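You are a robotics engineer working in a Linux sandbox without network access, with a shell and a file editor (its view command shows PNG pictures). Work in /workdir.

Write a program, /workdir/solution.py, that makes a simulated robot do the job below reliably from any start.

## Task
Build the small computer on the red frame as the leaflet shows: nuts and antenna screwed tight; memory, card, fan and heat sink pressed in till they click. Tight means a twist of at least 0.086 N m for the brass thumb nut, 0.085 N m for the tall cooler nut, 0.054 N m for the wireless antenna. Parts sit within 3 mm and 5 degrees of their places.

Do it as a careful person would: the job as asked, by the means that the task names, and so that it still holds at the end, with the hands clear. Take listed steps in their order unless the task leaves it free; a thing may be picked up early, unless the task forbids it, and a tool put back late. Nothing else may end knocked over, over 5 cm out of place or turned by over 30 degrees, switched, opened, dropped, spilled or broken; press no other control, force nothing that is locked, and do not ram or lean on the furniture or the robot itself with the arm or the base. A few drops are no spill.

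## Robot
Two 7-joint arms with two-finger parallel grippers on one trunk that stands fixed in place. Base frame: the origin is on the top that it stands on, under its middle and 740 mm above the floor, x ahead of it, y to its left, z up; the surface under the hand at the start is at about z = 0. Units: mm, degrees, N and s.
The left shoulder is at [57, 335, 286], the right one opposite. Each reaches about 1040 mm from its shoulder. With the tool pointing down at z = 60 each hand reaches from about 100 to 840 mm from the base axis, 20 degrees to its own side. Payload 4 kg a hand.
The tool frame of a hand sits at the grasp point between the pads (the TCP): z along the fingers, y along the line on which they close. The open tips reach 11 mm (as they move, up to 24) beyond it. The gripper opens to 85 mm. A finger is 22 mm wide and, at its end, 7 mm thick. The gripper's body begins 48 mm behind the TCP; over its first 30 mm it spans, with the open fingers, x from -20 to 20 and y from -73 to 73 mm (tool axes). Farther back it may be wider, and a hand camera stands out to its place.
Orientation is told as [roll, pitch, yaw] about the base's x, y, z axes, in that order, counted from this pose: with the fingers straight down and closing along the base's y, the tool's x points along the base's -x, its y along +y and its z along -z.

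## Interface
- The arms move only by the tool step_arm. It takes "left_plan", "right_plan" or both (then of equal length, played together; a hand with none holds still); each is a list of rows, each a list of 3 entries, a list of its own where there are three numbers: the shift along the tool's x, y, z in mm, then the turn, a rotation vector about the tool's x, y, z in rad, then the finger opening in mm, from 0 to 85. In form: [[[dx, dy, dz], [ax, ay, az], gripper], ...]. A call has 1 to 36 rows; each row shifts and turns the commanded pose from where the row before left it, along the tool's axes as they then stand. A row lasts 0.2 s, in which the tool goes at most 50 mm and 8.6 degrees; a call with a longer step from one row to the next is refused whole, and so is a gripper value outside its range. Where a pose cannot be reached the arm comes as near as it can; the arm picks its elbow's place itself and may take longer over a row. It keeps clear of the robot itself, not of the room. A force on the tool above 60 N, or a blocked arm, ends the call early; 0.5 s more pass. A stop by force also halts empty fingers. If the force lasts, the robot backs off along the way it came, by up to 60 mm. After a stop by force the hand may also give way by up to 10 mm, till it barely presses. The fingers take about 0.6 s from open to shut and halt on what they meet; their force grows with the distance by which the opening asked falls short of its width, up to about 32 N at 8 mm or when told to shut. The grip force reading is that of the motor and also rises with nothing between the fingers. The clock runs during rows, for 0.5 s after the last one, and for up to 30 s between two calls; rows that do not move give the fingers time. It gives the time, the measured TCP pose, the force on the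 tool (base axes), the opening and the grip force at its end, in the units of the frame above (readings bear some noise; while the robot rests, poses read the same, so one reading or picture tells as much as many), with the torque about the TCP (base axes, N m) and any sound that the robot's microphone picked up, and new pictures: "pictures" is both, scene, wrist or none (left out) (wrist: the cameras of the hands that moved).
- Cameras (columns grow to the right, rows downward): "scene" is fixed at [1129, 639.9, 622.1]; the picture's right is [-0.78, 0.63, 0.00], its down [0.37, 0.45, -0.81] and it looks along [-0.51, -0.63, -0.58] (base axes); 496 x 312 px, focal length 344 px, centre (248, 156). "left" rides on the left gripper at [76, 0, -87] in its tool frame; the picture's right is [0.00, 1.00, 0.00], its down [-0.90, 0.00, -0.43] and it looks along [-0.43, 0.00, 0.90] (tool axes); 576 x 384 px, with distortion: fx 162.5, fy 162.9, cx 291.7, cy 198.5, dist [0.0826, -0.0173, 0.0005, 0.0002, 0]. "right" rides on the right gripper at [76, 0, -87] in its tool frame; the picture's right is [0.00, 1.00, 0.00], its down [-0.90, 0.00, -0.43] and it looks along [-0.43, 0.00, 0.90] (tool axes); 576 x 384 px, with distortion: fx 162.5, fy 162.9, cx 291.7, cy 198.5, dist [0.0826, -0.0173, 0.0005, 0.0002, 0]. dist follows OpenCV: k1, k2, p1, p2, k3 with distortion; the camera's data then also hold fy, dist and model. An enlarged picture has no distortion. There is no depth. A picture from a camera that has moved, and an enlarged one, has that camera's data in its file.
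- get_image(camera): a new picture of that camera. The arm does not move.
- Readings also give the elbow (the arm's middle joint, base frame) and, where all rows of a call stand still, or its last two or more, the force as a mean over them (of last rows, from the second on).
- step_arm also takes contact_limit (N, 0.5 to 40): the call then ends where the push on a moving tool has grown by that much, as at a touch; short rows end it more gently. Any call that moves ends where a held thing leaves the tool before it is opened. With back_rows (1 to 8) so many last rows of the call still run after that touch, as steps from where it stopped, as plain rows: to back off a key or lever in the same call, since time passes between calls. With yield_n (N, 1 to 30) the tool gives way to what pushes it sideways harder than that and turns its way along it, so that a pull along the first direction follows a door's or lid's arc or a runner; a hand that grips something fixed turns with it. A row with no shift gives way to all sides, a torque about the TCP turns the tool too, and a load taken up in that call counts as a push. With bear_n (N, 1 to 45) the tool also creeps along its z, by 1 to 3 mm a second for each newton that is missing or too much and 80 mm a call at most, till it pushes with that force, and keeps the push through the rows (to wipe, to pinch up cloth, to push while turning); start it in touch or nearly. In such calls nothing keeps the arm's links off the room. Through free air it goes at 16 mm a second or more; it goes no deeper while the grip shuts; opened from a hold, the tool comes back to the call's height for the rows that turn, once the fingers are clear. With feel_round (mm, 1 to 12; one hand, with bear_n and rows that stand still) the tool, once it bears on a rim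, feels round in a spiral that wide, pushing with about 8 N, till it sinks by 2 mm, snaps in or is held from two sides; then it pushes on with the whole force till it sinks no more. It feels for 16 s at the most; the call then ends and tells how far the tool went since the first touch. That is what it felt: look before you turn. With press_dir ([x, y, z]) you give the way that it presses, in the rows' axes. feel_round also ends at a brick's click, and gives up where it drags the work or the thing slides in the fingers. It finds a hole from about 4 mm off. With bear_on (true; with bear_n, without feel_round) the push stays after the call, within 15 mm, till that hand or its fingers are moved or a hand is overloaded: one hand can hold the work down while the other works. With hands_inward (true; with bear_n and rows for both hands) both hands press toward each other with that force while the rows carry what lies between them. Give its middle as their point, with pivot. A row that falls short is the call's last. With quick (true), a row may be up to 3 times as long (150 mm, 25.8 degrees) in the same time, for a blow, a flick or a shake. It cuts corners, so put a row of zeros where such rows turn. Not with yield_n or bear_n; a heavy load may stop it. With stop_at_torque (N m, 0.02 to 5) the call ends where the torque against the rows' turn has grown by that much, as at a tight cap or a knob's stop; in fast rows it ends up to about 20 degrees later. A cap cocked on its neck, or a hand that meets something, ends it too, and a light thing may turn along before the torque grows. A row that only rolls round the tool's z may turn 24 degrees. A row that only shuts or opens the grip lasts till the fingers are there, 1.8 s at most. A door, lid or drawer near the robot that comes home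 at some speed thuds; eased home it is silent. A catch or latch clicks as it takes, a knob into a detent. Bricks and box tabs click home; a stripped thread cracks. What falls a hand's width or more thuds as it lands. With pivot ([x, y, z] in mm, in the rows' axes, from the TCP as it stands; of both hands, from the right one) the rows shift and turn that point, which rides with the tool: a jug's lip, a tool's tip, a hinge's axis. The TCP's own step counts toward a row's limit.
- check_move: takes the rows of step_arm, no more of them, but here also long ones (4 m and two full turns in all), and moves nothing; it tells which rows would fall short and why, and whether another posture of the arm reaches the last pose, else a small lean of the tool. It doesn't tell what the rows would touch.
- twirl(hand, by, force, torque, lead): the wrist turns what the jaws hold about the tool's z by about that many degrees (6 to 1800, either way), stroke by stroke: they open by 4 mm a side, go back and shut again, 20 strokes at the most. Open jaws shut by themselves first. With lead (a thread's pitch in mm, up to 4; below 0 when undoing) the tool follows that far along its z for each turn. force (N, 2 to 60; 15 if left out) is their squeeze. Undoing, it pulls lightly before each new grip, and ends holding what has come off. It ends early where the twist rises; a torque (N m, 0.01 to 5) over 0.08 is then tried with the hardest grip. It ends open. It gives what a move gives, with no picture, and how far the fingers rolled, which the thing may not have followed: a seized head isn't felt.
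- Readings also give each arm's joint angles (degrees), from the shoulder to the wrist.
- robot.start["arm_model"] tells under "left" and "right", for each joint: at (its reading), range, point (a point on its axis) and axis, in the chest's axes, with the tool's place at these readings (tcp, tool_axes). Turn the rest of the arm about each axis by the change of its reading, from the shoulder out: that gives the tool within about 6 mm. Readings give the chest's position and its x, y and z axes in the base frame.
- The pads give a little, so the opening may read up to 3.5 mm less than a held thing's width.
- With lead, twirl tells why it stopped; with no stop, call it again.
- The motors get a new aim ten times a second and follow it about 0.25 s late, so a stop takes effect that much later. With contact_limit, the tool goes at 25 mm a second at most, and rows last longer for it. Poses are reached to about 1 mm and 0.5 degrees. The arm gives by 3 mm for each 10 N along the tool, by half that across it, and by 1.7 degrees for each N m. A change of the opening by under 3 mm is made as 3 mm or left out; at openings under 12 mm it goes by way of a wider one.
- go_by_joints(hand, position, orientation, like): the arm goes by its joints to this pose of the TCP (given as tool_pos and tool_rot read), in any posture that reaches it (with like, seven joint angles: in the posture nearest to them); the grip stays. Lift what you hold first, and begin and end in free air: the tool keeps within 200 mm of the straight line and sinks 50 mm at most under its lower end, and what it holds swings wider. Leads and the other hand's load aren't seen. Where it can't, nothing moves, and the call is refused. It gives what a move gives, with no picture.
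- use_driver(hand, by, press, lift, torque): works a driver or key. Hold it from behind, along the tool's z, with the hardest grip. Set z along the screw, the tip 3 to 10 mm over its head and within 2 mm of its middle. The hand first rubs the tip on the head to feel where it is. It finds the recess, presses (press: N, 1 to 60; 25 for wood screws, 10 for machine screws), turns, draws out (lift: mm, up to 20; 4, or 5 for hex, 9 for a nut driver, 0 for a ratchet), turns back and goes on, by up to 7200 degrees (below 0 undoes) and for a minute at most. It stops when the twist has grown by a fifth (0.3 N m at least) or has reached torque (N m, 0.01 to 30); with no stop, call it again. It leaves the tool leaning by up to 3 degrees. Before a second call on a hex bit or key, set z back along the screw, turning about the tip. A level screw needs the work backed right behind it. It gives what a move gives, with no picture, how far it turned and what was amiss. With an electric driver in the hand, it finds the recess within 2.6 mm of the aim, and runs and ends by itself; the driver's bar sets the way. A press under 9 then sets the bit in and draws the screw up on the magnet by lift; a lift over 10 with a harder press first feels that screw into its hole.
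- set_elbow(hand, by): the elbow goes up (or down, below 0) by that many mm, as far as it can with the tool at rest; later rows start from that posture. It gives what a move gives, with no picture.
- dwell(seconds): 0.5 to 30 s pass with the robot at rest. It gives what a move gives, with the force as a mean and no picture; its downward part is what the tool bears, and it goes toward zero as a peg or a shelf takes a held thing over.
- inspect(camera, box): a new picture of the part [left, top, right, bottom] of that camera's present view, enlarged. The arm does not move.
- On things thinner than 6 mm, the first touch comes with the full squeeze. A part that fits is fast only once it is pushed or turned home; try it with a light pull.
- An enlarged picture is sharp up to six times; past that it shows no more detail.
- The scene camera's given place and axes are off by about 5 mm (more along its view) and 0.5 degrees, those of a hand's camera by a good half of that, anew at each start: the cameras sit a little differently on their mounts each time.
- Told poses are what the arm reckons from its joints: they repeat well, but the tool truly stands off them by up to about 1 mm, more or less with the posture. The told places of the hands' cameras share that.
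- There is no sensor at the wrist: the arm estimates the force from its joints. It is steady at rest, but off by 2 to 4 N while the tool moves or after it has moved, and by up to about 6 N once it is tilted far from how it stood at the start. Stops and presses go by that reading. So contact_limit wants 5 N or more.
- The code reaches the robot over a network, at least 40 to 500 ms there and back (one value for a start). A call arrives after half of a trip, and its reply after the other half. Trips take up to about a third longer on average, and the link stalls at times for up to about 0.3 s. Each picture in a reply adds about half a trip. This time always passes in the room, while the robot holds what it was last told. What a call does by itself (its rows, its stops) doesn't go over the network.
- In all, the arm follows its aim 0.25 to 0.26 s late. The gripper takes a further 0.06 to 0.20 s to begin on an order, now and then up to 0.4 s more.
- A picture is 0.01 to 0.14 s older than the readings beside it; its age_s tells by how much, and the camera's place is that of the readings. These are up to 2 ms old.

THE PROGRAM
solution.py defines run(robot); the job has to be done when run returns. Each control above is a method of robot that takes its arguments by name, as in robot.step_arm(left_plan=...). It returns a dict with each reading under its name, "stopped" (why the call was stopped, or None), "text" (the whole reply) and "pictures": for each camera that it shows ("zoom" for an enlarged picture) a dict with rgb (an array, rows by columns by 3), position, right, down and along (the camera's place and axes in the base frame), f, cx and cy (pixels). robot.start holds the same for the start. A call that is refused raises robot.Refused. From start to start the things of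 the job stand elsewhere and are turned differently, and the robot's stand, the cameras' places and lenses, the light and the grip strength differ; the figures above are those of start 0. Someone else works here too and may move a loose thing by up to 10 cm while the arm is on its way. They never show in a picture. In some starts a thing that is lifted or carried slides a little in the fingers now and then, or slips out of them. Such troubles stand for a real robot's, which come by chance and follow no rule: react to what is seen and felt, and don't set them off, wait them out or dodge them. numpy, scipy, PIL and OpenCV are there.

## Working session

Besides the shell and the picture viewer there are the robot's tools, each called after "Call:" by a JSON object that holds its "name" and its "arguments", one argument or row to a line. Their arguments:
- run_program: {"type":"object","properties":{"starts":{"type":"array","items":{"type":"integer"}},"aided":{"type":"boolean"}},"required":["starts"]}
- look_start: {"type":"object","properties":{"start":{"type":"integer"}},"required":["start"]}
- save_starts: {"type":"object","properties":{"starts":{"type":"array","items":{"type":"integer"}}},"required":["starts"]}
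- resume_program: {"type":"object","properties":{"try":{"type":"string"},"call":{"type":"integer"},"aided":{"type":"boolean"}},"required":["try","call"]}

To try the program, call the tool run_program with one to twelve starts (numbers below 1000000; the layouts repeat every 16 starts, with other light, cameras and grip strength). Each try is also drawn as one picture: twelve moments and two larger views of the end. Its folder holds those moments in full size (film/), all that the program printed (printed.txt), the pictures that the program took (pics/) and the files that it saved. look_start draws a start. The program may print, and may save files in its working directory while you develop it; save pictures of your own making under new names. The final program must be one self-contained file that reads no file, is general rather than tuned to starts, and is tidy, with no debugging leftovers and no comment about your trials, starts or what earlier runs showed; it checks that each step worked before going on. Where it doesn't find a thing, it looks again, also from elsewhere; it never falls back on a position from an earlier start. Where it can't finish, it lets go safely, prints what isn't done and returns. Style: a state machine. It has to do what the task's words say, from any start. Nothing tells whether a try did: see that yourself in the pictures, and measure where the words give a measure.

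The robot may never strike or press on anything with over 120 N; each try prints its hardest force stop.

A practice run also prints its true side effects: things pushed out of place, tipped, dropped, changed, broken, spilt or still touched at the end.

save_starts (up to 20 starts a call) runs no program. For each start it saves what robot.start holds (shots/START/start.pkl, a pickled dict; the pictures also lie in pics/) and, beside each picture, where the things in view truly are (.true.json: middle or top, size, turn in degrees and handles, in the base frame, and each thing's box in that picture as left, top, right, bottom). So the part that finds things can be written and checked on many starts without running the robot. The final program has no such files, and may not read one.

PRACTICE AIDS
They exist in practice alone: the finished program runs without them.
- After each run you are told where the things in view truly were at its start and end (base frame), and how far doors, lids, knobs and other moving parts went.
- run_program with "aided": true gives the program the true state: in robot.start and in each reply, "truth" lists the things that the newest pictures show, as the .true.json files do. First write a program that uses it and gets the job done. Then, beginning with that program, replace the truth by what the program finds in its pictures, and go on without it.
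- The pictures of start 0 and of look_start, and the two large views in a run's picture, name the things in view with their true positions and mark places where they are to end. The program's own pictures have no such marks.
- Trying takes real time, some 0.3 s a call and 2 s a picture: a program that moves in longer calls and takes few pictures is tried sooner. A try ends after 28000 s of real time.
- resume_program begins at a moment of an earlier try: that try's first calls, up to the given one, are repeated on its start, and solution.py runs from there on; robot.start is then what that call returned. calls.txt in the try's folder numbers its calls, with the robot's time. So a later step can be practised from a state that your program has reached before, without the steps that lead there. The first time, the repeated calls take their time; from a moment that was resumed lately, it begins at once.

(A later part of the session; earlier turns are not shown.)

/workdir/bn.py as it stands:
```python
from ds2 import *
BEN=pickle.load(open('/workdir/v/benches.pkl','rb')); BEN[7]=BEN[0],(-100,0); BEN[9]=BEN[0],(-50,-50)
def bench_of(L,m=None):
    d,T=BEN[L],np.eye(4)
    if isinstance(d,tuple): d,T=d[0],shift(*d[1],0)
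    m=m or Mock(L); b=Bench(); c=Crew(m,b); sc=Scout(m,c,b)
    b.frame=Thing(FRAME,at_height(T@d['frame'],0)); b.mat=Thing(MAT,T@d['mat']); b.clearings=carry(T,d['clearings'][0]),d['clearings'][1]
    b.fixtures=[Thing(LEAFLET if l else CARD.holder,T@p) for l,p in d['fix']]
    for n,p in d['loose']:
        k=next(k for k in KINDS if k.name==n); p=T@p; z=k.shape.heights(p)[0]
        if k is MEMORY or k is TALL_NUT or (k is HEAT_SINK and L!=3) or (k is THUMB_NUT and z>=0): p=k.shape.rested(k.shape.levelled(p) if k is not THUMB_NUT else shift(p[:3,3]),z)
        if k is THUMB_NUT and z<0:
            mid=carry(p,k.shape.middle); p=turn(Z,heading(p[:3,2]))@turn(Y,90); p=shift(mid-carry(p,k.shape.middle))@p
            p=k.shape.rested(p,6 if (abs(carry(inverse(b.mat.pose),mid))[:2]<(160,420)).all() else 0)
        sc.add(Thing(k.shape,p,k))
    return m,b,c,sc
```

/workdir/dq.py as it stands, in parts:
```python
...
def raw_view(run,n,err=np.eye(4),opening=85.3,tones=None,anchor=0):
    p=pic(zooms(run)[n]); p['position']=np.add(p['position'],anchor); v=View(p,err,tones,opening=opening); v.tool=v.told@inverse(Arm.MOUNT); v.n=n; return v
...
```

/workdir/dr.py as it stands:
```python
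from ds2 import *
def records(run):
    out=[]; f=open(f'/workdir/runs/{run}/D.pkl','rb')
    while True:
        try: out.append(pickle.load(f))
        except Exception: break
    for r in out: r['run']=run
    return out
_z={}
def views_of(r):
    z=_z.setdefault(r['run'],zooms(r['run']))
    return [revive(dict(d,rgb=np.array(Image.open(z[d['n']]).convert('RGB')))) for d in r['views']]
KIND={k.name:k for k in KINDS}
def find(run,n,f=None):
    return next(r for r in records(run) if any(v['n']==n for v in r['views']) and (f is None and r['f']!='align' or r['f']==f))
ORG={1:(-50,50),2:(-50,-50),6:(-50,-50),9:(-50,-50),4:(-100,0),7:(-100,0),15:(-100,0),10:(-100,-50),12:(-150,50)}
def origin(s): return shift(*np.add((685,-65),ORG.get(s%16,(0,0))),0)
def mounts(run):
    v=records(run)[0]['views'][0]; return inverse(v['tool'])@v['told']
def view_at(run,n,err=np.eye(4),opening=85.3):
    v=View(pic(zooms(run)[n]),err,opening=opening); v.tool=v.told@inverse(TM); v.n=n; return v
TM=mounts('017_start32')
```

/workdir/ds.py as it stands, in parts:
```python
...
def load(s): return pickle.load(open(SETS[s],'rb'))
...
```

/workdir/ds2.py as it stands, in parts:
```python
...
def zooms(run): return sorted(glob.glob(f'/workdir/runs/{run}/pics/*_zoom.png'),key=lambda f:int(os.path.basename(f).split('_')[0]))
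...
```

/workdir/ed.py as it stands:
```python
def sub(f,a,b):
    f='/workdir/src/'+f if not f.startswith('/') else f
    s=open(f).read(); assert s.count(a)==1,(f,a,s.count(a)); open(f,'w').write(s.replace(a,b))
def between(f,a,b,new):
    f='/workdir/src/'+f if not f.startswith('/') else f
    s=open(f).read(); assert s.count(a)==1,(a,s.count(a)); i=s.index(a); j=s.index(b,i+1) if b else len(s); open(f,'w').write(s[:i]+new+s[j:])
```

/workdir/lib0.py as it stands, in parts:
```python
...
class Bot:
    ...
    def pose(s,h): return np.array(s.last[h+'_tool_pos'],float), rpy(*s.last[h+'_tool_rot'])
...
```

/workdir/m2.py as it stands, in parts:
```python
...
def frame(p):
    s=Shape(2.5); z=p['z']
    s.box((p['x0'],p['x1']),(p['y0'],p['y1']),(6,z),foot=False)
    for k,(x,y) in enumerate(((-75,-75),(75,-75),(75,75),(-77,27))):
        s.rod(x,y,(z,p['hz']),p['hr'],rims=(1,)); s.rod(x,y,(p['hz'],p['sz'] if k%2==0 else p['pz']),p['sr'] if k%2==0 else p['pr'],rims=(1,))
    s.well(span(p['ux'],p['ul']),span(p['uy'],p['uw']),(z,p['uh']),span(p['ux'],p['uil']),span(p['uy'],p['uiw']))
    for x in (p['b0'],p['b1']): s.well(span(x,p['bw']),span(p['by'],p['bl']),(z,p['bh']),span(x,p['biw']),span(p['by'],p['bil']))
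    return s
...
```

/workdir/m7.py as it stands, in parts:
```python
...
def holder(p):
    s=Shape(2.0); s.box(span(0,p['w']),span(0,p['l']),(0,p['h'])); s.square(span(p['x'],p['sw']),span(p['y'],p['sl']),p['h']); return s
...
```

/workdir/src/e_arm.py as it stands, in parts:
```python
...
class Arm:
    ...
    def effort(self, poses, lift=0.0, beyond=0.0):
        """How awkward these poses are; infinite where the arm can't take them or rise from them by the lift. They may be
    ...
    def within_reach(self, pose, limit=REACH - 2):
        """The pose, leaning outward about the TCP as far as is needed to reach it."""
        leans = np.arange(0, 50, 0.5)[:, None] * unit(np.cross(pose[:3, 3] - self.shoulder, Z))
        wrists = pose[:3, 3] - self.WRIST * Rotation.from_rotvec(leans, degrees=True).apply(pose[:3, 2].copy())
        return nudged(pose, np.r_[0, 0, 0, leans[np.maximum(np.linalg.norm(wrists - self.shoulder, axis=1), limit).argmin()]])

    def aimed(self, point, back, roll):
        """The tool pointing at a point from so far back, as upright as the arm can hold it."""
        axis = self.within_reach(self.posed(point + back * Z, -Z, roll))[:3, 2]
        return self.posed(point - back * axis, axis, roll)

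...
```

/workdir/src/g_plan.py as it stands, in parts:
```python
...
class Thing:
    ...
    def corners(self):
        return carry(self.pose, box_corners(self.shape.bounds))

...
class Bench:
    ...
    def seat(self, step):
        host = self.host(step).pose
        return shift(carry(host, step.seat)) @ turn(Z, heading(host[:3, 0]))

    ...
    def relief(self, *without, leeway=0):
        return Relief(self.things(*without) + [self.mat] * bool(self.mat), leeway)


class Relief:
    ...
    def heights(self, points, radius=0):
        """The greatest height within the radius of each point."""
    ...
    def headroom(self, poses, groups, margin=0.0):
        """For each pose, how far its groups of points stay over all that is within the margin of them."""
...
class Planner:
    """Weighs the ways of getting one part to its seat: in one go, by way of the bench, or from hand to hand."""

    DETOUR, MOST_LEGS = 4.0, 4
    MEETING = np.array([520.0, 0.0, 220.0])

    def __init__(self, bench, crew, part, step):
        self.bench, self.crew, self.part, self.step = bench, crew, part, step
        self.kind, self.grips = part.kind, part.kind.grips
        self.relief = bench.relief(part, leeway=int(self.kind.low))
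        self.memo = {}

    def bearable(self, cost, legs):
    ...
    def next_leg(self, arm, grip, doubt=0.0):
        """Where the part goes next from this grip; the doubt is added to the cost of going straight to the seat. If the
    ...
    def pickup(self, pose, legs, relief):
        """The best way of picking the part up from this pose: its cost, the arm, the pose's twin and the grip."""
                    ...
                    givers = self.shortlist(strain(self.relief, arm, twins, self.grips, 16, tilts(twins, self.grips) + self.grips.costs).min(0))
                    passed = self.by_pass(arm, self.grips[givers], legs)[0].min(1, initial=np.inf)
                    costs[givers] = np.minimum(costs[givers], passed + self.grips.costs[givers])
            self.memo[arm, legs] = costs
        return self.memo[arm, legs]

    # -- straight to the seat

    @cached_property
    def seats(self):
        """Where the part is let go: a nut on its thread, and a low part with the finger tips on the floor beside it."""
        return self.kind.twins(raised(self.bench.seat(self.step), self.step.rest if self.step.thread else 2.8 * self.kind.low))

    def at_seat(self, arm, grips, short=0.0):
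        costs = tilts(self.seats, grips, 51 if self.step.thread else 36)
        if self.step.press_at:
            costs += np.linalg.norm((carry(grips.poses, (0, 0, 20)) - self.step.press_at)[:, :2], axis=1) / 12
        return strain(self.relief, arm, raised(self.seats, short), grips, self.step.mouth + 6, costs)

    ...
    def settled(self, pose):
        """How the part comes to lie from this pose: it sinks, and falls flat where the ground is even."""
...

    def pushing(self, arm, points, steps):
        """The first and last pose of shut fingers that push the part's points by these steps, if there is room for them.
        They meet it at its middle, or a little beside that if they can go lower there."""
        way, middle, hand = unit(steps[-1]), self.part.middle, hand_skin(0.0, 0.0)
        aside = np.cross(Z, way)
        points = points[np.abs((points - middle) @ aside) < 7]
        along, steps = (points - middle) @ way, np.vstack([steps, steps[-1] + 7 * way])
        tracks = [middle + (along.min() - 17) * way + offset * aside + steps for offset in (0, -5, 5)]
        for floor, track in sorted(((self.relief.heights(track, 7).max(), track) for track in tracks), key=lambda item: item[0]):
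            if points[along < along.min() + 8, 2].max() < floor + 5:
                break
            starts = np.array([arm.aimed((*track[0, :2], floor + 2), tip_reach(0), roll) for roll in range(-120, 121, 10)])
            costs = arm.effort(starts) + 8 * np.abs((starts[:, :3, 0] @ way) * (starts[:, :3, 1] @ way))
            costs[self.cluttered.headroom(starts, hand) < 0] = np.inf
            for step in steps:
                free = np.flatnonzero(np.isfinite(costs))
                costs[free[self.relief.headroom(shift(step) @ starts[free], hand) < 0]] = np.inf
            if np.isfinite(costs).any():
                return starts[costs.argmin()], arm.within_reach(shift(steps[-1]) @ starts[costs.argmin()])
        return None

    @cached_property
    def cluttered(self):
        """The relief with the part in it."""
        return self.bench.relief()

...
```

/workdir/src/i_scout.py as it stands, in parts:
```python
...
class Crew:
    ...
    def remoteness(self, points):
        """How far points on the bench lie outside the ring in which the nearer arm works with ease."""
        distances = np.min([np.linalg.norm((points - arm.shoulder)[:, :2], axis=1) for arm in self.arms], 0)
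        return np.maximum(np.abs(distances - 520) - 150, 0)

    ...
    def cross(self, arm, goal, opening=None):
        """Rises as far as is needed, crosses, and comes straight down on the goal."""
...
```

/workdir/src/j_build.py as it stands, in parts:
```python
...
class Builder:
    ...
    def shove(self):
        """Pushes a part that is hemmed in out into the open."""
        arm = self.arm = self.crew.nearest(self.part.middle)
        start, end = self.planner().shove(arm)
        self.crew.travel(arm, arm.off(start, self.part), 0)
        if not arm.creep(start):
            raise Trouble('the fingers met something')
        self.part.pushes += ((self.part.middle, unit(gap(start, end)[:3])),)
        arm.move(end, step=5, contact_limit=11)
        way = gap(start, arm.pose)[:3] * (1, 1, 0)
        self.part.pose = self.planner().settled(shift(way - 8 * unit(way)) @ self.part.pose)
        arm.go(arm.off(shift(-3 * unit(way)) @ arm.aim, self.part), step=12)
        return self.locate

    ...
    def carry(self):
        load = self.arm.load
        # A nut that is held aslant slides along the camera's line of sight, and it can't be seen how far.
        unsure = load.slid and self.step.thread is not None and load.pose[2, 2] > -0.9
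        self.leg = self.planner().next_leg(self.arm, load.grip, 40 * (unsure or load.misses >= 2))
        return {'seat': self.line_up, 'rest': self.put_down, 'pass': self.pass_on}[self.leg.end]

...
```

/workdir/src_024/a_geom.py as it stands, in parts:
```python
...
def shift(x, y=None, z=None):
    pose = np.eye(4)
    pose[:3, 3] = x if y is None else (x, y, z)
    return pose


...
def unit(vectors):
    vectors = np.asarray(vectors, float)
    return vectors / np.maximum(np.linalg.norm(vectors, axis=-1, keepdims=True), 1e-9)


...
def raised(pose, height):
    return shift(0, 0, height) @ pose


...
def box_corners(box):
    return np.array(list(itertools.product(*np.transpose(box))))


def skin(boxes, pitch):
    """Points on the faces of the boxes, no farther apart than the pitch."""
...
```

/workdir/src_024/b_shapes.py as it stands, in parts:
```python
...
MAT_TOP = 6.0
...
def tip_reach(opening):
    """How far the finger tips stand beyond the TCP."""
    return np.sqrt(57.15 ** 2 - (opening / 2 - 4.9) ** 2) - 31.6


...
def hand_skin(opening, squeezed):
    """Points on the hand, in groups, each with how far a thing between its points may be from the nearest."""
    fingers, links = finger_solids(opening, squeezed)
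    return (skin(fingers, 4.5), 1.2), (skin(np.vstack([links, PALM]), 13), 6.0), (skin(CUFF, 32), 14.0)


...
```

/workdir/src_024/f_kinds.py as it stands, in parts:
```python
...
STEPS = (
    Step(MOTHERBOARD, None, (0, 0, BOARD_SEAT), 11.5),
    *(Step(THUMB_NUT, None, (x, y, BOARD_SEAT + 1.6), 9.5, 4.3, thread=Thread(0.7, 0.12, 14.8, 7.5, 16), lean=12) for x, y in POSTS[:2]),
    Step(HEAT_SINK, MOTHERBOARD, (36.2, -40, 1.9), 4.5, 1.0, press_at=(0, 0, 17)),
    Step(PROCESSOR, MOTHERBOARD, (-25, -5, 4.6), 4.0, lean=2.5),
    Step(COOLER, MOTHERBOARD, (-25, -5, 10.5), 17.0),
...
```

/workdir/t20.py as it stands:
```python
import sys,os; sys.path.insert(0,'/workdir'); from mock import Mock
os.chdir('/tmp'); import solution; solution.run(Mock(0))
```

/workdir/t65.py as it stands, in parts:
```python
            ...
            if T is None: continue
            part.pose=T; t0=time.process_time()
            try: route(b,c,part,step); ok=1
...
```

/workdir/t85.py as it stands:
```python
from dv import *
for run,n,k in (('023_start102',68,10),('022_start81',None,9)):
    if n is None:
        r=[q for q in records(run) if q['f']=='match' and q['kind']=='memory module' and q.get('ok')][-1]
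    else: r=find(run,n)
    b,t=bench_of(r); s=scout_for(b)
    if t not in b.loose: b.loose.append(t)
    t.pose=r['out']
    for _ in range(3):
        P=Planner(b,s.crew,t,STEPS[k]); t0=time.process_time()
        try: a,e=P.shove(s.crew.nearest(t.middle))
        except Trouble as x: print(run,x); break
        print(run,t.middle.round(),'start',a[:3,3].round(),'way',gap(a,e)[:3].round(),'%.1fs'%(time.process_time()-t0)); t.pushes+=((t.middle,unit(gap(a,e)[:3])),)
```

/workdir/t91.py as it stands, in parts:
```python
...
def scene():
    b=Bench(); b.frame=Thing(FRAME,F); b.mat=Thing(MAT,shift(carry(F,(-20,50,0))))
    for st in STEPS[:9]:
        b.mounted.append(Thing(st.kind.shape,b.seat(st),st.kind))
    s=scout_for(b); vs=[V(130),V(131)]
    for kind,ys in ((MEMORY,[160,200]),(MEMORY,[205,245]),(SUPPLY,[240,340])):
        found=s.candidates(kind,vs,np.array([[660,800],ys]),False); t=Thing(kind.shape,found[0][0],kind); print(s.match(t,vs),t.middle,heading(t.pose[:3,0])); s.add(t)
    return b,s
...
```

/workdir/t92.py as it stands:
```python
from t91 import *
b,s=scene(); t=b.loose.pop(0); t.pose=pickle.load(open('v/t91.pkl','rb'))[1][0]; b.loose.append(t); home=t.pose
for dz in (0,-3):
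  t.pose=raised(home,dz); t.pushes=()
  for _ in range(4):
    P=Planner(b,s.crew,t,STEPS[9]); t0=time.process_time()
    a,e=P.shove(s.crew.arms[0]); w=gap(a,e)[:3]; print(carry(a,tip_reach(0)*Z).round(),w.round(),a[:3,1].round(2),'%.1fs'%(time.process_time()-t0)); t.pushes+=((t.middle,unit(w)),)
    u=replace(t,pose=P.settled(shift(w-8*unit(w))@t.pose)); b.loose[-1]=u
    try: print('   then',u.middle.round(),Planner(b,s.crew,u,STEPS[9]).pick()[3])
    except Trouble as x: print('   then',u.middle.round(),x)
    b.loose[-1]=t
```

```bash
cd /workdir && export OMP_NUM_THREADS=1 && cat > t93.py <<'E'
from t91 import *
b,s=scene(); t=b.loose.pop(0); t.pose=pickle.load(open('v/t91.pkl','rb'))[1][0]; b.loose.append(t); arm=s.crew.arms[0]
P=Planner(b,s.crew,t,STEPS[9]); points=carry(t.pose,skin(t.shape.solids,4)); way=-t.pose[:3,0]*(1,1,0); way=unit(way*np.sign(-way[0])); print(way)
R=b.relief(t,leeway=2); steps=np.arange(0,181,5)[:,None]*way; print((R.heights(points+steps[:,None])-points[:,2]>2.5).sum(1))
for count in (4,10,20,30,36):
    r=P.pushing(arm,points,steps[:count+1]); u=P.settled(shift(steps[count-2])@t.pose); print(count,r and carry(r[0],tip_reach(0)*Z),carry(u,t.shape.middle),P.pickup(u,0,P.relief)[0])
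hand=hand_skin(0.0,0.0)
for y in (162,157,152):
    starts=np.array([arm.aimed((817,y,8),tip_reach(0),roll) for roll in range(-120,121,30)])
    print(y,P.relief.heights(np.array([817,y,0])+steps,7).max(),arm.effort(starts).round(1)); 
    for g in hand: print('   ',np.min([P.relief.headroom(shift(st)@starts,[g]) for st in steps],0).round(1), P.cluttered.headroom(starts,[g]).round(1))
print(MAT_TOP,carry(t.holder.pose,box_corners(t.holder.shape.bounds)).round(1)[[0,-1]],b.frame.corners.round(1)[[0,-1]])
E
python3 t93.py
```

```text
0.5286170345862025 [735.67 180.36  24.6 ] -0.09097631400601144
0.6328741261933784 [735.63 226.01  25.29] -0.06679858598579382
0.3498122614729316 [751.09 300.45  26.99] -0.05690570967599696
[-1.    0.03 -0.  ]
[0 0 0 0 0 0 0 0 0 0 0 0 0 0 0 0 0 0 0 0 0 0 0 0 0 0 0 0 0 0 0 0 0 0 0 0 0]
4 None [723.57 162.25  17.87] inf
10 None [693.58 163.03  17.87] inf
20 [817.17 164.8   19.8 ] [643.6  164.34  17.87] inf
30 [817.17 164.8   19.8 ] [593.62 165.65   9.4 ] 1.3099999999999998
36 [817.17 164.8   19.8 ] [563.63 166.43  17.87] inf
162 6.0 [0.4 0.2 0.2 0.2 0.2 0.2 0.2 0.2 0.4]
    [-11.9 -11.1 -10.3 -10.1 -11.8 -11.5 -11.9 -11.1 -10.3] [-8.8 -8.4 -8.8 -1.2 -0.  -5.4 -8.8 -8.4 -8.8]
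    [11.9 15.9  2.2  4.1  5.1 10.6 11.9 15.9  2.2] [4.3 5.  4.3 5.  5.1 6.9 4.3 5.  4.3]
    [61.5 60.5 60.5 61.5 60.5 60.5 61.5 60.5 60.5] [65.  60.5 60.5 65.  60.5 60.5 65.  60.5 60.5]
157 6.0 [0.4 0.3 0.3 0.3 0.3 0.3 0.3 0.3 0.4]
    [ -9.7 -11.1  -9.9  -5.3  -6.3 -10.9  -9.7 -11.1  -9.9] [-5.2 -4.8 -5.2 -0.4 -0.  -4.8 -5.2 -4.8 -5.2]
    [11.9 15.9 15.2  5.7  5.1 11.  11.9 15.9 15.2] [4.3 5.  5.1 5.  5.1 6.9 4.3 5.  5.1]
    [65.  60.5 60.5 65.  60.5 60.5 65.  60.5 60.5] [65.  60.5 60.5 65.  60.5 60.5 65.  60.5 60.5]
152 6.0 [0.4 0.2 0.2 0.2 0.2 0.2 0.2 0.2 0.4]
    [-0.2  0.7 -0.2 -0.5 -0.1 -0.5 -0.2  0.7 -0.2] [-5.3 -4.9 -5.3 -0.5 -0.1 -4.9 -5.3 -4.9 -5.3]
    [11.5 15.6  6.6  4.   6.7  4.  11.5 15.6  6.6] [5.1 4.7 4.9 4.7 6.6 7.8 5.1 4.7 4.9]
    [65.3 70.2 65.2 65.3 70.2 65.2 65.3 70.2 65.2] [70.2 70.2 70.7 70.2 70.2 70.7 70.2 70.2 70.7]
6.0 [[664.1 174.    5.8]
 [807.1 186.7  17.8]] [[ 586. -159.    6.]
 [ 784.  129.   34.]]
```

```bash
cd /workdir && export OMP_NUM_THREADS=1 && python3 - <<'E'
from ed import *
between('g_plan.py','''    def pushing(self, arm, points, steps):''','''    @cached_property
    def cluttered''','''    def pushing(self, arm, points, steps):
        """The first and last pose of shut fingers that push the part's points by these steps, if there is room for them.
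        They meet it at its middle, or somewhat beside that if they can go lower there."""
        way, middle, hand, tracks = unit(steps[-1]), self.part.middle, hand_skin(0.0, 0.0), []
        aside, steps = np.cross(Z, way), np.vstack([steps, steps[-1] + 10 * way])
        along, across = (points - middle) @ way, (points - middle) @ aside
        for offset in (offset for offset in (0, -5, 5, -10, 10) if abs(offset) < np.ptp(across) / 3):
            met = np.abs(across - offset) < 7
            first = middle + (along[met].min() - 20) * way + offset * aside
            floor = self.relief.heights(first + steps, 7).max()
            if points[met & (along < along[met].min() + 8), 2].max() > floor + 5:
                tracks.append((*first[:2], floor + 2))
        for first in sorted(tracks, key=lambda first: first[2]):
            starts = np.array([arm.aimed(first, tip_reach(0), roll) for roll in range(-120, 121, 10)])
            costs = arm.effort(starts) + 8 * np.abs((starts[:, :3, 0] @ way) * (starts[:, :3, 1] @ way))
            costs[self.cluttered.headroom(starts, hand) < -1] = np.inf
            for step in steps:
                free = np.flatnonzero(np.isfinite(costs))
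                costs[free[self.relief.headroom(shift(step) @ starts[free], hand) < -1]] = np.inf
            if np.isfinite(costs).any():
                return starts[costs.argmin()], arm.within_reach(shift(steps[-1]) @ starts[costs.argmin()])
        return None

''')
sub('j_build.py',"shift(way - 8 * unit(way))","shift(way - 11 * unit(way))")
E
sed -i 's/w-8\*unit/w-11*unit/' t92.py t65.py; ./build.sh; (python3 t92.py; python3 t85.py) 2>&1 | tail -40
```

```text
0.5286170345862025 [735.67 180.36  24.6 ] -0.09097631400601144
0.6328741261933784 [735.63 226.01  25.29] -0.06679858598579382
0.3498122614729316 [751.09 300.45  26.99] -0.05690570967599696
[820. 155.   8.] [-160.    4.    0.] [-0.06 -1.    0.03] 3.7s
   then [585. 166.   9.] 45.2
[820. 155.   8.] [-160.    4.    0.] [-0.06 -1.    0.03] 4.3s
   then [585. 166.   9.] 45.2
[647. 159.   8.] [30. -1.  0.] [ 0.06 -1.    0.  ] 1.9s
   then [753. 161.  18.] there is no way to take hold of it
[810. 127.   8.] [-26.  16.   0.] [-0.7 -0.7 -0.1] 1.7s
   then [717. 172.  18.] there is no way to take hold of it
[820. 155.   8.] [-160.    4.    0.] [-0.06 -1.    0.03] 3.1s
   then [585. 166.   9.] 45.2
[820. 155.   8.] [-160.    4.    0.] [-0.06 -1.    0.03] 3.5s
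   then [585. 166.   9.] 45.2
[647. 159.   8.] [30. -1.  0.] [ 0.06 -1.    0.  ] 1.6s
   then [753. 161.  15.] there is no way to take hold of it
[789. 192.  20.] [-35. -19.   0.] [ 0.48 -0.87  0.05] 4.0s
   then [708. 148.  15.] there is no way to take hold of it
023_start102 [616. -10.  29.] start [702. -22.  53.] way [-70.   5.   0.] 1.2s
023_start102 [616. -10.  29.] start [528. -16.  41.] way [29.  5.  0.] 1.7s
023_start102 [616. -10.  29.] start [702. -22.  53.] way [-70.   5.   0.] 1.8s
022_start81 [686. 255.  14.] start [773. 252.  33.] way [-80.  -2.   0.] 0.9s
022_start81 [686. 255.  14.] start [599. 253.  33.] way [50.  1.  0.] 0.8s
022_start81 [686. 255.  14.] start [773. 252.  33.] way [-80.  -2.   0.] 0.9s
```

```bash
cd /workdir && export OMP_NUM_THREADS=1 && python3 - <<'E'
s=open('t65.py').read()
s=s.replace("part.pose=shift(w-11*unit(w))@part.pose; R=b.relief(part); pts=carry(part.pose,part.shape.points); part.pose=raised(part.pose,min((R.heights(pts)-pts[:,2]).max(),0));","part.pushes+=((p0,unit(w)),); part.pose=P.settled(shift(w-11*unit(w))@part.pose);").replace("part.pose=T; t0=","part.pose=T; part.pushes=(); t0=")
open('t65.py','w').write(s)
E
cat >> t90.py <<'E'
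print(P.next_leg(arm,g2).end)
E
(timeout 330 python3 t65.py 1 0 4 12 > v/mc1.txt 2>&1 &) ; python3 t90.py | tail -1; timeout 200 python3 t16.py 3 | tail; timeout 100 python3 t20.py | tail -4; sleep 60; cat v/mc1.txt
```

```text
seat
  cpu grip off by [ 0.  -0.   1.3  0.  -0.   0. ] [40.] left 5
The computer is built.
3 t 1113 calls 423 pics 141 cpu 44 rss 166
motherboard, survey: the left camera does not show the frame as expected
motherboard, survey: the left camera does not show the frame as expected
motherboard, survey: the left camera does not show the frame as expected
Not done: motherboard, brass thumb nut, brass thumb nut, heat sink, processor, cooler, tall cooler nut, tall cooler nut, fan, memory module, memory module, antenna, graphics card, drive, drive, power supply.
```

```bash
cd /workdir && cat v/mc1.txt; for s in 113 114 115 117 118 120 122 123 124 125; do echo "== $s"; cat runs/024_start$s/printed.txt; done; grep -n "def card_shape" -A22 src/b_shapes.py
```

```text
== 113
The computer is built.
== 114
processor, verify: it sits 0.7 mm aside, 0.4 mm high and 3 degrees off
The computer is built.
== 115
graphics card, pick: the fingers did not shut on it
The computer is built.
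== 117
The computer is built.
== 118
graphics card, pick: the fingers did not shut on it
graphics card, pass_on: it slipped out of the fingers
graphics card, locate: it is gone from where it was
graphics card, pick: the fingers did not shut on it
graphics card, pick: the fingers did not shut on it
The computer is built.
== 120
motherboard, line_up: it slipped out of the fingers
fan, pick: it is not where it was
fan, locate: it is gone from where it was
The computer is built.
== 122
The computer is built.
== 123
The computer is built.
== 124
graphics card, pick: it slipped out of the fingers
The computer is built.
== 125
antenna, line_up: it slipped out of the fingers
antenna, locate: it is gone from where it was
antenna, put_down: it slipped out of the fingers
graphics card, line_up: it slipped out of the fingers
graphics card, locate: it is gone from where it was
graphics card, pick: there is no way to take hold of it
graphics card, pick: there is no way to take hold of it
graphics card, carry: it cannot be put anywhere as it is held
graphics card, recover: it slipped out of the fingers
graphics card, locate: it is gone from where it was
graphics card, pick: the fingers did not shut on it
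graphics card, pick: the fingers did not shut on it
The computer is built.
178:def card_shape():
179-    shape = Shape(2.0)
180-    shape.box((-8, -4), (-67.8, 67.8), (7.3, 64), 'dark')
181-    shape.box((-4, 8), (-66.5, 66.5), (8, 60.7))
182-    shape.paint('pale', (0, 6), (-64, 64), (60.7, 60.7), 3)
183-    for y in (-32, 32):
184-        shape.ring(np.array([8, y, 33]), 23.3, (Y, Z))
185-        shape.paint('black', (8, 8), span(y, 26), span(33, 26), 7)
186-    for y in (-61, 0, 61):
187-        shape.paint('pale', (8, 8), span(y, 6), (12, 56), 5)
188-    shape.solid((-5.8, -4.2), (-41.5, 41.5), (0, 7.3))
189-    shape.outline([(-5.81, -41.5, 7), (-5.81, -41.5, 0), (-5.81, 41.5, 0), (-5.81, 41.5, 7)])
190-    for x in (-5.8, -4.2):
191-        shape.paint('brass', (x, x), (-26, 40), (1, 3), 1.5)
192-    return shape
193-
194-
195-def drive_shape():
196-    shape = Shape(2.5)
197-    shape.box((-3.2, 3.2), (-34.7, 34.7), (22, 99.8), foot=False)
198-    shape.solid((-3.2, 3.2), (-34.7, 34.7), (0, 23))
199-    shape.paint('teal', (-1.5, 1.5), (-33, 33), (99.8, 99.8), 2)
200-    for side in (-1, 1):
```

```bash
cd /workdir && grep -l "card, pick: the fingers did not" runs/02*/printed.txt runs/01*/printed.txt; for f in $(grep -l "card, pick: the fingers did not" runs/02[0-3]*/printed.txt | head -4); do d=$(dirname $f); echo == $d; grep -n -B9 -A1 "card, pick: the fingers did not" $d/log.txt | cut -c1-210 | head -36; done; cat v/mc1.txt
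```

```text
runs/020_start75/printed.txt
runs/024_start115/printed.txt
runs/024_start118/printed.txt
runs/024_start125/printed.txt
runs/017_start34/printed.txt
== runs/020_start75
```

```bash
cd /workdir && export OMP_NUM_THREADS=1; grep -n "did not shut" -B12 -A14 runs/020_start75/log.txt | cut -c1-230 | head -70; python3 - <<'E'
from dq import *
for s in (115,118):
    run=f'024_start{s}'; N=len(zooms(run))
    calls=[l.split() for l in open(f'runs/{run}/calls.txt')]; T=[c for c in calls if c[3]=='inspect']
    for n in range(N-60,N-15):
        v=raw_view(run,n)
        if v.tool[2,3]<110 or s==115: print(s,n,T[n][:2], np.round(v.tool[:3,3]), np.round(v.tool[:3,2],2), np.round(v.tool[:3,1],1))
E
```

```text
754-#490 t1374 inspect right [182, 93, 410, 245]
755-#491 t1377 step_ r 13  [458.3, -143.6, 130.0] [0.0, 0.1, -154.5] F [-1.3, 0.2, 0.1] w 85.1 J7 2.7 
756-#492 t1377 inspect right [176, 96, 400, 245]
757-  MATCH graphics card True pic 146 0.47 [ 469.3 -141.7   12.1] err [0.3 0.3] foot +2.1 yaw -0.2 tilt 83/82
758-== pick graphics card t1377 real 1911
759-#493 t1382 step_ r 11  [399.2, -500.1, 330.1] [0.1, 0.2, 154.1] F [-1.5, 1.0, 2.0] w 85.1 J7 5.7 
760-#494 t1388 step_ l 26  [468.7, -174.7, 60.6] [7.5, 0.0, 78.4] F [-0.6, 0.5, 0.7] w 72.3 J7 57.1 
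761-#495 t1388 inspect left [180, 156, 399, 302]
762-  CONFIRM True pic 148 moved [ 0.2 -0.5 -0.2 -0.1  0.   0.1] err [ 0.6 -0.2] foot +1.8 yaw +0.3 tilt 83/82
763-#496 t1390 step_ l 7 {'contact_limit': 7} [465.2, -174.7, 34.0] [7.5, 0.1, 78.4] F [-1.6, -1.7, 1.3] w 72.3 J7 57.2 
764-#497 t1392 step_ l 3  [465.7, -175.6, 36.8] [7.3, 0.3, 78.4] F [-1.7, -1.4, 4.0] w 57.8 J7 57.2 
765-#498 t1393 step_ l 3  [465.7, -175.1, 34.2] [7.3, 0.3, 78.5] F [-0.3, -0.6, 1.2] w 71.9 J7 57.3 
766:== set_back graphics card t1393 real 1924 the fingers did not shut on it
767-== recover graphics card t1393 real 1924
768-== locate graphics card t1393 real 1924
769-#499 t1400 step_ l 27  [398.1, 499.6, 329.9] [0.0, 0.0, -154.0] F [-1.4, -1.7, 2.5] w 71.9 J7 12.7 
770-#500 t1402 step_ r 11  [459.8, -147.1, 118.3] [0.1, -0.1, -154.7] F [-2.6, -0.2, 0.5] w 85.1 J7 2.9 
771-#501 t1402 inspect right [174, 96, 402, 247]
772-#502 t1406 step_ r 15  [471.5, -152.2, 119.3] [-0.1, 0.0, -74.8] F [-1.5, -0.2, 0.7] w 85.1 J7 70.4 
773-#503 t1406 inspect right [175, 88, 418, 249]
774-  MATCH graphics card True pic 149 0.31 [ 473.8 -143.6    8.2] err [0.8 0.4] foot -1.0 yaw +27.8 tilt 89/90
775-== pick graphics card t1406 real 1934
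776-#504 t1412 step_ r 21  [399.2, -500.4, 328.9] [-0.2, 0.0, 154.0] F [-0.9, 0.4, 0.3] w 85.1 J7 4.1 
777-#505 t1419 step_ l 27  [470.0, -181.2, 54.7] [1.1, -14.3, 83.5] F [1.4, -1.4, 1.0] w 71.9 J7 43.4 
778-#506 t1419 inspect left [192, 152, 386, 280]
779-  CONFIRM True pic 151 moved [ 0.8 -0.6  0.1  0.2 -0.   0.2] err [ 1.6 -0.4] foot -0.8 yaw +21.1 tilt 89/90
780-#507 t1421 step_ l 7 {'contact_limit': 7} [470.9, -181.8, 30.1] [1.1, -14.3, 83.6] F [0.1, -1.8, 1.6] w 71.9 J7 43.1 
115 121 ['383', '1239.5'] [660. -71. 118.] [ 0. -0. -1.] [ 0. -1.  0.]
115 122 ['385', '1242.3'] [660. -71.  93.] [ 0. -0. -1.] [ 0. -1.  0.]
115 123 ['396', '1263.9'] [724. 182. 134.] [ 0. -0. -1.] [-0.2 -1.   0. ]
115 124 ['398', '1267.7'] [736. 190. 136.] [ 0.  0. -1.] [-1.  0. -0.]
115 125 ['400', '1273.7'] [733. 180.  78.] [ 0.09 -0.   -1.  ] [-0. -1.  0.]
115 126 ['403', '1278.1'] [734. 179.  54.] [ 0.09 -0.   -1.  ] [ 0. -1.  0.]
115 127 ['407', '1285.2'] [672. -21. 112.] [ 0.09 -0.   -1.  ] [-0. -1.  0.]
115 128 ['409', '1288.4'] [672. -21.  87.] [ 0.09  0.   -1.  ] [-0. -1. -0.]
115 129 ['419', '1305.6'] [727. 219. 134.] [-0. -0. -1.] [ 0.5 -0.9  0. ]
115 130 ['421', '1309.4'] [730. 232. 135.] [ 0. -0. -1.] [-0.8 -0.7 -0. ]
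115 131 ['423', '1314.0'] [736. 225.  77.] [ 0. -0. -1.] [-0. -1.  0.]
115 132 ['426', '1318.2'] [736. 224.  57.] [ 0. -0. -1.] [ 0. -1.  0.]
115 133 ['430', '1325.7'] [673.   3. 115.] [ 0. -0. -1.] [-0. -1.  0.]
115 134 ['432', '1329.6'] [673.   2.  91.] [ 0. -0. -1.] [-0. -1.  0.]
115 135 ['444', '1366.7'] [589. 368. 132.] [-0. -0. -1.] [ 0.7 -0.7  0. ]
115 136 ['446', '1370.9'] [588. 381. 132.] [-0.  0. -1.] [-0.6 -0.8  0. ]
115 137 ['448', '1382.9'] [596. 373.  99.] [ 0.06  0.16 -0.99] [ 0.9 -0.4  0. ]
115 138 ['451', '1388.8'] [596. 374.  44.] [ 0.01  0.18 -0.98] [ 1.  -0.1 -0. ]
115 139 ['455', '1399.8'] [ 655. -140.  134.] [ 0.13 -0.13 -0.98] [-0.7 -0.7  0. ]
115 140 ['457', '1402.8'] [ 655. -140.  108.] [ 0.13 -0.13 -0.98] [-0.7 -0.7  0. ]
115 141 ['466', '1421.5'] [ 644. -143.  185.] [-0.  0. -1.] [ 0.3 -0.9 -0. ]
115 142 ['468', '1425.2'] [ 649. -132.  185.] [-0.  0. -1.] [-0.9 -0.5 -0. ]
115 143 ['470', '1434.1'] [ 654. -140.  149.] [ 0.  0. -1.] [0.9 0.5 0. ]
115 144 ['481', '1514.2'] [ 474. -210.  113.] [-0.  0. -1.] [-0.9 -0.4  0. ]
115 145 ['483', '1517.9'] [ 469. -223.  113.] [ 0. -0. -1.] [ 0.3 -1.   0. ]
115 146 ['486', '1528.5'] [ 479. -252.   54.] [-0.   -0.09 -1.  ] [-1. -0.  0.]
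115 147 ['492', '1542.5'] [ 468. -223.  111.] [-0. -0. -1.] [ 0.3 -1.   0. ]
115 148 ['494', '1546.3'] [ 480. -231.  111.] [-0.   -0.01 -1.  ] [ 1.   0.1 -0. ]
115 149 ['497', '1557.7'] [ 480. -252.   53.] [ 0.   -0.09 -1.  ] [-1. -0. -0.]
115 150 ['500', '1561.9'] [ 480. -253.   28.] [ 0.   -0.09 -1.  ] [-1. -0. -0.]
115 151 ['504', '1570.0'] [536.  27. 207.] [ 0.01 -0.69 -0.72] [ 0.5 -0.6  0.6]
115 152 ['507', '1575.4'] [503. -53. 264.] [-0.    0.69 -0.72] [-0.1 -0.7 -0.7]
115 153 ['510', '1580.6'] [501. -25. 235.] [ 0.01  0.69 -0.72] [-0.1 -0.7 -0.7]
115 154 ['514', '1587.3'] [501. -25. 235.] [ 0.01  0.69 -0.72] [-0.1 -0.7 -0.7]
115 155 ['516', '1592.5'] [ 752. -101.  130.] [ 0.    0.5  -0.86] [ 1. -0. -0.]
115 156 ['518', '1595.6'] [ 752. -101.  105.] [ 0.    0.5  -0.86] [ 1. -0. -0.]
115 157 ['529', '1619.1'] [530. 202. 193.] [ 0.  0. -1.] [-0.3 -1.  -0. ]
115 158 ['531', '1622.8'] [536. 190. 193.] [-0.  0. -1.] [ 0.9 -0.4 -0. ]
115 159 ['533', '1627.5'] [535. 200. 141.] [ 0.17 -0.   -0.99] [ 0. -1.  0.]
115 160 ['536', '1633.0'] [535. 200.  97.] [ 0.17  0.   -0.98] [ 0. -1.  0.]
115 161 ['540', '1640.2'] [762.  82. 157.] [ 0.18 -0.   -0.98] [-0. -1.  0.]
115 162 ['542', '1643.3'] [762.  82. 132.] [ 0.18 -0.   -0.98] [-0. -1.  0.]
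115 163 ['551', '1665.4'] [763.  73. 201.] [ 0.19 -0.07 -0.98] [ 0.9 -0.5  0.2]
115 164 ['553', '1669.9'] [764.  91. 200.] [ 0.17 -0.06 -0.98] [-0.9 -0.5 -0.1]
115 165 ['555', '1675.4'] [534. 312. 192.] [ 0. -0. -1.] [-0.7 -0.7  0. ]
118 134 ['434', '1218.4'] [545. 326.  99.] [ 0.02 -0.17 -0.98] [-1.  -0.1  0. ]
118 135 ['438', '1224.5'] [545. 326.  43.] [ 0.05 -0.17 -0.98] [-1.  -0.3  0. ]
118 137 ['444', '1235.8'] [ 602. -189.  106.] [ 0.12 -0.12 -0.98] [-0.7 -0.7  0. ]
118 143 ['472', '1353.9'] [ 457. -293.   56.] [-0.  0. -1.] [-1.   0.1  0. ]
118 146 ['481', '1372.2'] [ 455. -294.   56.] [ 0.  0. -1.] [-1.   0.1 -0. ]
118 147 ['484', '1375.7'] [ 456. -293.   36.] [ 0.  0. -1.] [-1.   0.1 -0. ]
118 156 ['509', '1429.1'] [417. -21.  66.] [ 0.09 -0.03 -1.  ] [-0.3 -1.   0. ]
118 159 ['520', '1455.1'] [418. -18.  67.] [ 0.09 -0.02 -1.  ] [-0.3 -0.9 -0. ]
118 162 ['531', '1483.2'] [484. -33.  71.] [-0.04 -0.11 -0.99] [-0.4 -0.9  0.1]
118 163 ['534', '1487.5'] [483. -36.  33.] [-0.04 -0.11 -0.99] [-0.3 -0.9  0.1]
118 169 ['552', '1516.6'] [ 701. -110.  105.] [-0.   -0.26 -0.97] [-1.  0.  0.]
118 173 ['568', '1546.2'] [486. 150.  97.] [ 0.08  0.   -1.  ] [ 0. -1. -0.]
```

```bash
cd /workdir; cat v/mc1.txt; pgrep -fa t65; diff <(cat src_024/*.py) solution.py
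```

```text
30871 timeout 330 python3 t65.py 1 0 4 12
1709c1709
<     balks: tuple = ()       # the ways in which it would not be pushed
---
>     pushes: tuple = ()      # from where it has been pushed, and which way
1751a1752,1756
>     def overhang(self, points):
>         """How far points lie beyond the rim of the mat on the sides where the table soon ends."""
>         x, y, _ = carry(inverse(self.mat.pose), points).T
>         return np.maximum(np.maximum(x - MAT.bounds[1, 0], np.abs(y) - MAT.bounds[1, 1]) + 30, 0)
> 
1867c1872,1874
<         """Where the part goes next from this grip; the doubt is added to the cost of going straight to the seat."""
---
>         """Where the part goes next from this grip; the doubt is added to the cost of going straight to the seat. If the
>         hand has no room to bring it all the way there, it may leave it a little short."""
>         direct = np.minimum(self.at_seat(arm, grip), self.at_seat(arm, grip, 3.0) + 2 * self.DETOUR) + doubt
1869,1870c1876
<             costs = {'seat': self.at_seat(arm, grip).min() + doubt, 'rest': self.by_rest(grip, legs).min(),
<                      'pass': self.by_pass(arm, grip, legs)[0].min()}
---
>             costs = {'seat': direct.min(), 'rest': self.by_rest(grip, legs).min(), 'pass': self.by_pass(arm, grip, legs)[0].min()}
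1874c1880
<                     return Leg(end, self.seats[self.at_seat(arm, grip).argmin()])
---
>                     return Leg(end, self.seats[direct.argmin()])
1913c1919
<     def at_seat(self, arm, grips):
---
>     def at_seat(self, arm, grips, short=0.0):
1917c1923
<         return strain(self.relief, arm, self.seats, grips, self.step.mouth + 6, costs)
---
>         return strain(self.relief, arm, raised(self.seats, short), grips, self.step.mouth + 6, costs)
1975,1977c1981,1983
<             steps = np.arange(0, 181, 5)[:, None] * carry(turn(Z, longest + angle), X)
<             sunk = relief.heights(points + steps[:, None]) - points[:, 2]
<             stuck = (sunk > 2.5).sum(1)
---
>             way = carry(turn(Z, longest + angle), X)
>             steps = np.arange(0, 181, 5)[:, None] * way
>             stuck = (relief.heights(points + steps[:, None]) - points[:, 2] > 2.5).sum(1)
1979c1985,1987
<             toll = part.shape.radius / 15 * (angle % 90 > 0) + 20 * sum(way @ unit(steps[1]) > 0.8 for way in part.balks)
---
>             overhangs, remoteness = self.bench.overhang(part.middle + steps), self.crew.remoteness(part.middle + steps)
>             in_vain = sum(way @ other > 0.9 and np.linalg.norm(place - part.middle) < 20 for place, other in part.pushes)
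>             toll = part.shape.radius / 15 * (angle % 90 > 0) + 20 * in_vain
1982c1990
<                 pushes = cost < best[0] and self.pushing(arm, points, steps[:count + 1])
---
>                 pushes = cost < best[0] and overhangs[count] <= overhangs[0] and self.pushing(arm, points, steps[:count + 1])
1985c1993,1995
<                 cost += min(self.pickup(shift(steps[count - 2] + min(sunk[count].max(), 0) * Z) @ part.pose, 0, self.relief)[0], 30 - count / 2)
---
>                 # The higher the finger tips have to stay, the likelier they pass over the part.
>                 cost += max(carry(pushes[0], tip_reach(0) * Z)[2] - points[:, 2].min() - 2, 0) + remoteness[count] / 10
>                 cost += min(self.pickup(self.settled(shift(steps[count - 2]) @ part.pose), 0, self.relief)[0], 30 - count / 2)
1990a2001,2009
>     def settled(self, pose):
>         """How the part comes to lie from this pose: it sinks, and falls flat where the ground is even."""
>         shape = self.kind.shape
>         points = skin(shape.solids, 4)
>         if np.ptp(self.relief.heights(carry(pose, points))) < 2.5:
>             pose = shape.levelled(pose)
>         points = carry(pose, points)
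>         return raised(pose, min((self.relief.heights(points) - points[:, 2]).max(), 0))
> 
1992,2006c2011,2036
<         """The first and last pose of shut fingers that push the part's points by these steps, if there is room for them."""
<         way, middle = unit(steps[-1]), self.part.middle
<         points = points[np.abs((points - middle) @ np.cross(Z, way)) < 7]
<         along = (points - middle) @ way
<         track = middle + (along.min() - 17) * way + np.vstack([steps, steps[-1] + 7 * way])
<         floor = self.relief.heights(track, 7).max()
<         if points[along < along.min() + 8, 2].max() < floor + 5:
<             return None
<         starts = np.array([arm.aimed((*track[0, :2], floor + 2), tip_reach(0), roll) for roll in range(-120, 121, 10)])
<         hand, costs = hand_skin(0.0, 0.0), arm.effort(starts) + 8 * np.abs((starts[:, :3, 0] @ way) * (starts[:, :3, 1] @ way))
<         costs[self.bench.relief().headroom(starts, hand) < 0] = np.inf
<         for step in track - track[0]:
<             costs[self.relief.headroom(shift(step) @ starts, hand) < 0] = np.inf
<         start = starts[costs.argmin()]
<         return np.isfinite(costs.min()) and (start, arm.within_reach(shift(track[-1] - track[0]) @ start))
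---
>         """The first and last pose of shut fingers that push the part's points by these steps, if there is room for them.
>         They meet it at its middle, or somewhat beside that if they can go lower there."""
>         way, middle, hand, tracks = unit(steps[-1]), self.part.middle, hand_skin(0.0, 0.0), []
>         aside, steps = np.cross(Z, way), np.vstack([steps, steps[-1] + 10 * way])
>         along, across = (points - middle) @ way, (points - middle) @ aside
>         for offset in (offset for offset in (0, -5, 5, -10, 10) if abs(offset) < np.ptp(across) / 3):
>             met = np.abs(across - offset) < 7
>             first = middle + (along[met].min() - 20) * way + offset * aside
>             floor = self.relief.heights(first + steps, 7).max()
>             if points[met & (along < along[met].min() + 8), 2].max() > floor + 5:
>                 tracks.append((*first[:2], floor + 2))
>         for first in sorted(tracks, key=lambda first: first[2]):
>             starts = np.array([arm.aimed(first, tip_reach(0), roll) for roll in range(-120, 121, 10)])
>             costs = arm.effort(starts) + 8 * np.abs((starts[:, :3, 0] @ way) * (starts[:, :3, 1] @ way))
>             costs[self.cluttered.headroom(starts, hand) < -1] = np.inf
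>             for step in steps:
>                 free = np.flatnonzero(np.isfinite(costs))
>                 costs[free[self.relief.headroom(shift(step) @ starts[free], hand) < -1]] = np.inf
>             if np.isfinite(costs).any():
>                 return starts[costs.argmin()], arm.within_reach(shift(steps[-1]) @ starts[costs.argmin()])
>         return None
> 
>     @cached_property
>     def cluttered(self):
>         """The relief with the part in it."""
>         return self.bench.relief()
2170a2201,2205
>     def remoteness(self, points):
>         """How far points on the bench lie outside the ring in which the nearer arm works with ease."""
>         distances = np.min([np.linalg.norm((points - arm.shoulder)[:, :2], axis=1) for arm in self.arms], 0)
>         return np.maximum(np.abs(distances - 520) - 150, 0)
> 
2507c2542
<     MOST_SETBACKS = 10      # in one step
---
>     MOST_SETBACKS = 15      # in one step
2608,2609c2643,2644
<         if arm.move(end, step=5, contact_limit=11):
<             self.part.balks += (unit(gap(start, end)[:3]),)
---
>         self.part.pushes += ((self.part.middle, unit(gap(start, end)[:3])),)
>         arm.move(end, step=5, contact_limit=11)
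2611c2646
<         self.part.pose = shift(way - 8 * unit(way)) @ self.part.pose
---
>         self.part.pose = self.planner().settled(shift(way - 11 * unit(way)) @ self.part.pose)
2889c2924
<             room = np.minimum(room, radius + 30) * (relief.heights(points, radius) <= MAT_TOP)
---
>             room = np.minimum(room, radius + 30) * (relief.heights(points, radius) <= MAT_TOP) - self.crew.remoteness(points) / 2
```

```bash
cd /workdir && export OMP_NUM_THREADS=1 && pkill -f t65.py; python3 - <<'E'
from ed import *
sub('g_plan.py',"self.at_seat(arm, grip, 3.0) + 2 * self.DETOUR)","self.at_seat(arm, grip, 3.0) + self.LAST_RESORT)")
sub('g_plan.py',"    DETOUR, MOST_LEGS = 4.0, 4\n","    DETOUR, LAST_RESORT, MOST_LEGS = 4.0, 50.0, 4\n")
sub('g_plan.py',"""seat. If the
        hand has no room to bring it all the way there, it may leave it a little short.""","""seat. As a
        last resort, a hand that has no room to bring it all the way there leaves it a little short.""")
E
./build.sh; cat > t94.py <<'E'
from bn import *
# unload spots for every part on some layouts
for L in (0,4,10,12):
    m,b,c,sc=bench_of(L); out=[]
    for step in STEPS:
        part=next(t for t in b.loose if t.kind is step.kind); part.pose=raised(b.seat(step),40)
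        (points, room), relief, radius = b.clearings, b.relief(part), part.shape.radius
        room = np.minimum(room, radius + 30) * (relief.heights(points, radius) <= MAT_TOP) - c.remoteness(points) / 2
        k=np.argmax(room - relief.heights(points, radius + 50) / 6 - np.linalg.norm(points - part.middle, axis=1) / 50)
        out.append('%s %d,%d r%d/%d h%d'%(step.kind.name.split()[-1],*points[k][:2],b.clearings[1][k],radius,relief.heights(points,radius)[k]))
        b.loose.remove(part); part.pose=b.seat(step); b.mounted.append(part)
    print(L,'; '.join(out))
E
(timeout 150 python3 -u t65.py 2 0 > v/mc1.txt 2>&1 &); python3 t94.py; python3 t90.py | tail -1; timeout 120 python3 -u t65.py 3 12; cat v/mc1.txt
```

```text
0 motherboard 717,-199 r16/121 h34; nut 429,-367 r67/12 h0; nut 441,184 r45/12 h0; sink 573,-235 r47/17 h5; processor 429,268 r59/28 h0; cooler 417,328 r69/55 h0; nut 417,196 r56/20 h0; nut 417,196 r56/20 h0; fan 417,292 r67/36 h0; module 417,328 r69/69 h0; module 417,328 r69/69 h0; antenna 429,280 r60/30 h0; card 417,328 r69/75 h0; drive 417,328 r69/60 h0; drive 621,292 r74/60 h5; supply 621,292 r74/59 h5
4 motherboard 689,-174 r16/121 h27; nut 365,-30 r40/12 h0; nut 365,-18 r40/12 h0; sink 353,-30 r48/17 h0; processor 353,-18 r48/28 h0; cooler 317,-342 r84/55 h0; nut 353,-18 r48/20 h0; nut 353,-18 r48/20 h0; fan 353,-30 r48/36 h0; module 317,-342 r84/69 h0; module 317,-342 r84/69 h0; antenna 353,-18 r48/30 h0; card 317,-354 r80/75 h0; drive 317,-342 r84/60 h0; drive 317,-342 r84/60 h0; supply 316,317 r88/59 h0
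10 motherboard 689,-226 r16/121 h27; nut 353,85 r52/12 h0; nut 353,85 r52/12 h0; sink 353,97 r52/17 h0; processor 353,73 r52/28 h0; cooler 341,-418 r64/55 h0; nut 353,85 r52/20 h0; nut 353,85 r52/20 h0; fan 353,13 r52/36 h0; module 329,-418 r68/69 h0; module 329,-418 r68/69 h0; antenna 353,85 r52/30 h0; card 329,-418 r68/75 h0; drive 341,-418 r64/60 h0; drive 341,-418 r64/60 h0; supply 341,-418 r64/59 h0
12 motherboard 637,-124 r12/121 h27; nut 421,-172 r51/12 h6; nut 481,355 r72/12 h6; sink 421,-172 r51/17 h6; processor 469,319 r59/28 h6; cooler 481,355 r72/55 h6; nut 421,-172 r51/20 h6; nut 421,-172 r51/20 h6; fan 481,355 r72/36 h6; module 385,-256 r29/69 h6; module 385,-256 r29/69 h6; antenna 481,343 r64/30 h6; card 409,-184 r42/75 h6; drive 481,355 r72/60 h6; drive 481,355 r72/60 h6; supply 481,355 r72/59 h6
seat
12 brass thumb nut 1 [363. 327.  14.] foot 6  it cannot be pushed into the open
0 brass thumb nut 2 [773. 261.  13.] foot 6  it cannot be pushed into the open
0 tall cooler nut 1 [573.  96.  24.] foot 6 moved there is no room to put it down
0 tall cooler nut 2 [531. 168.  27.] foot 20  it cannot be pushed into the open
motherboard0 1/1 0s; nut0 2/2 7s; nut1 2/2 14s; nut2 1/2 11s; sink0 1/1 1s; sink1 1/1 5s; sink2 1/1 4s; sink3 1/1 2s; processor0 1/1 0s; processor1 1/1 0s; cooler0 1/1 1s; cooler1 1/1 2s; cooler2 1/1 2s; cooler3 1/1 0s; nut0 2/2 5s; nut1 1/2 10s; nut2 1/2 6s; fan0 1/1 1s; fan1 1/1 2s; fan2 1/1 2s; module1 2/2 2s; module2 2/2 1s; card2 1/1 1s; card3 1/1 1s; drive1 2/2 1s; supply0 1/1 1s; supply1 1/1 2s; supply2 1/1 1s; supply3 1/1 2s
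```

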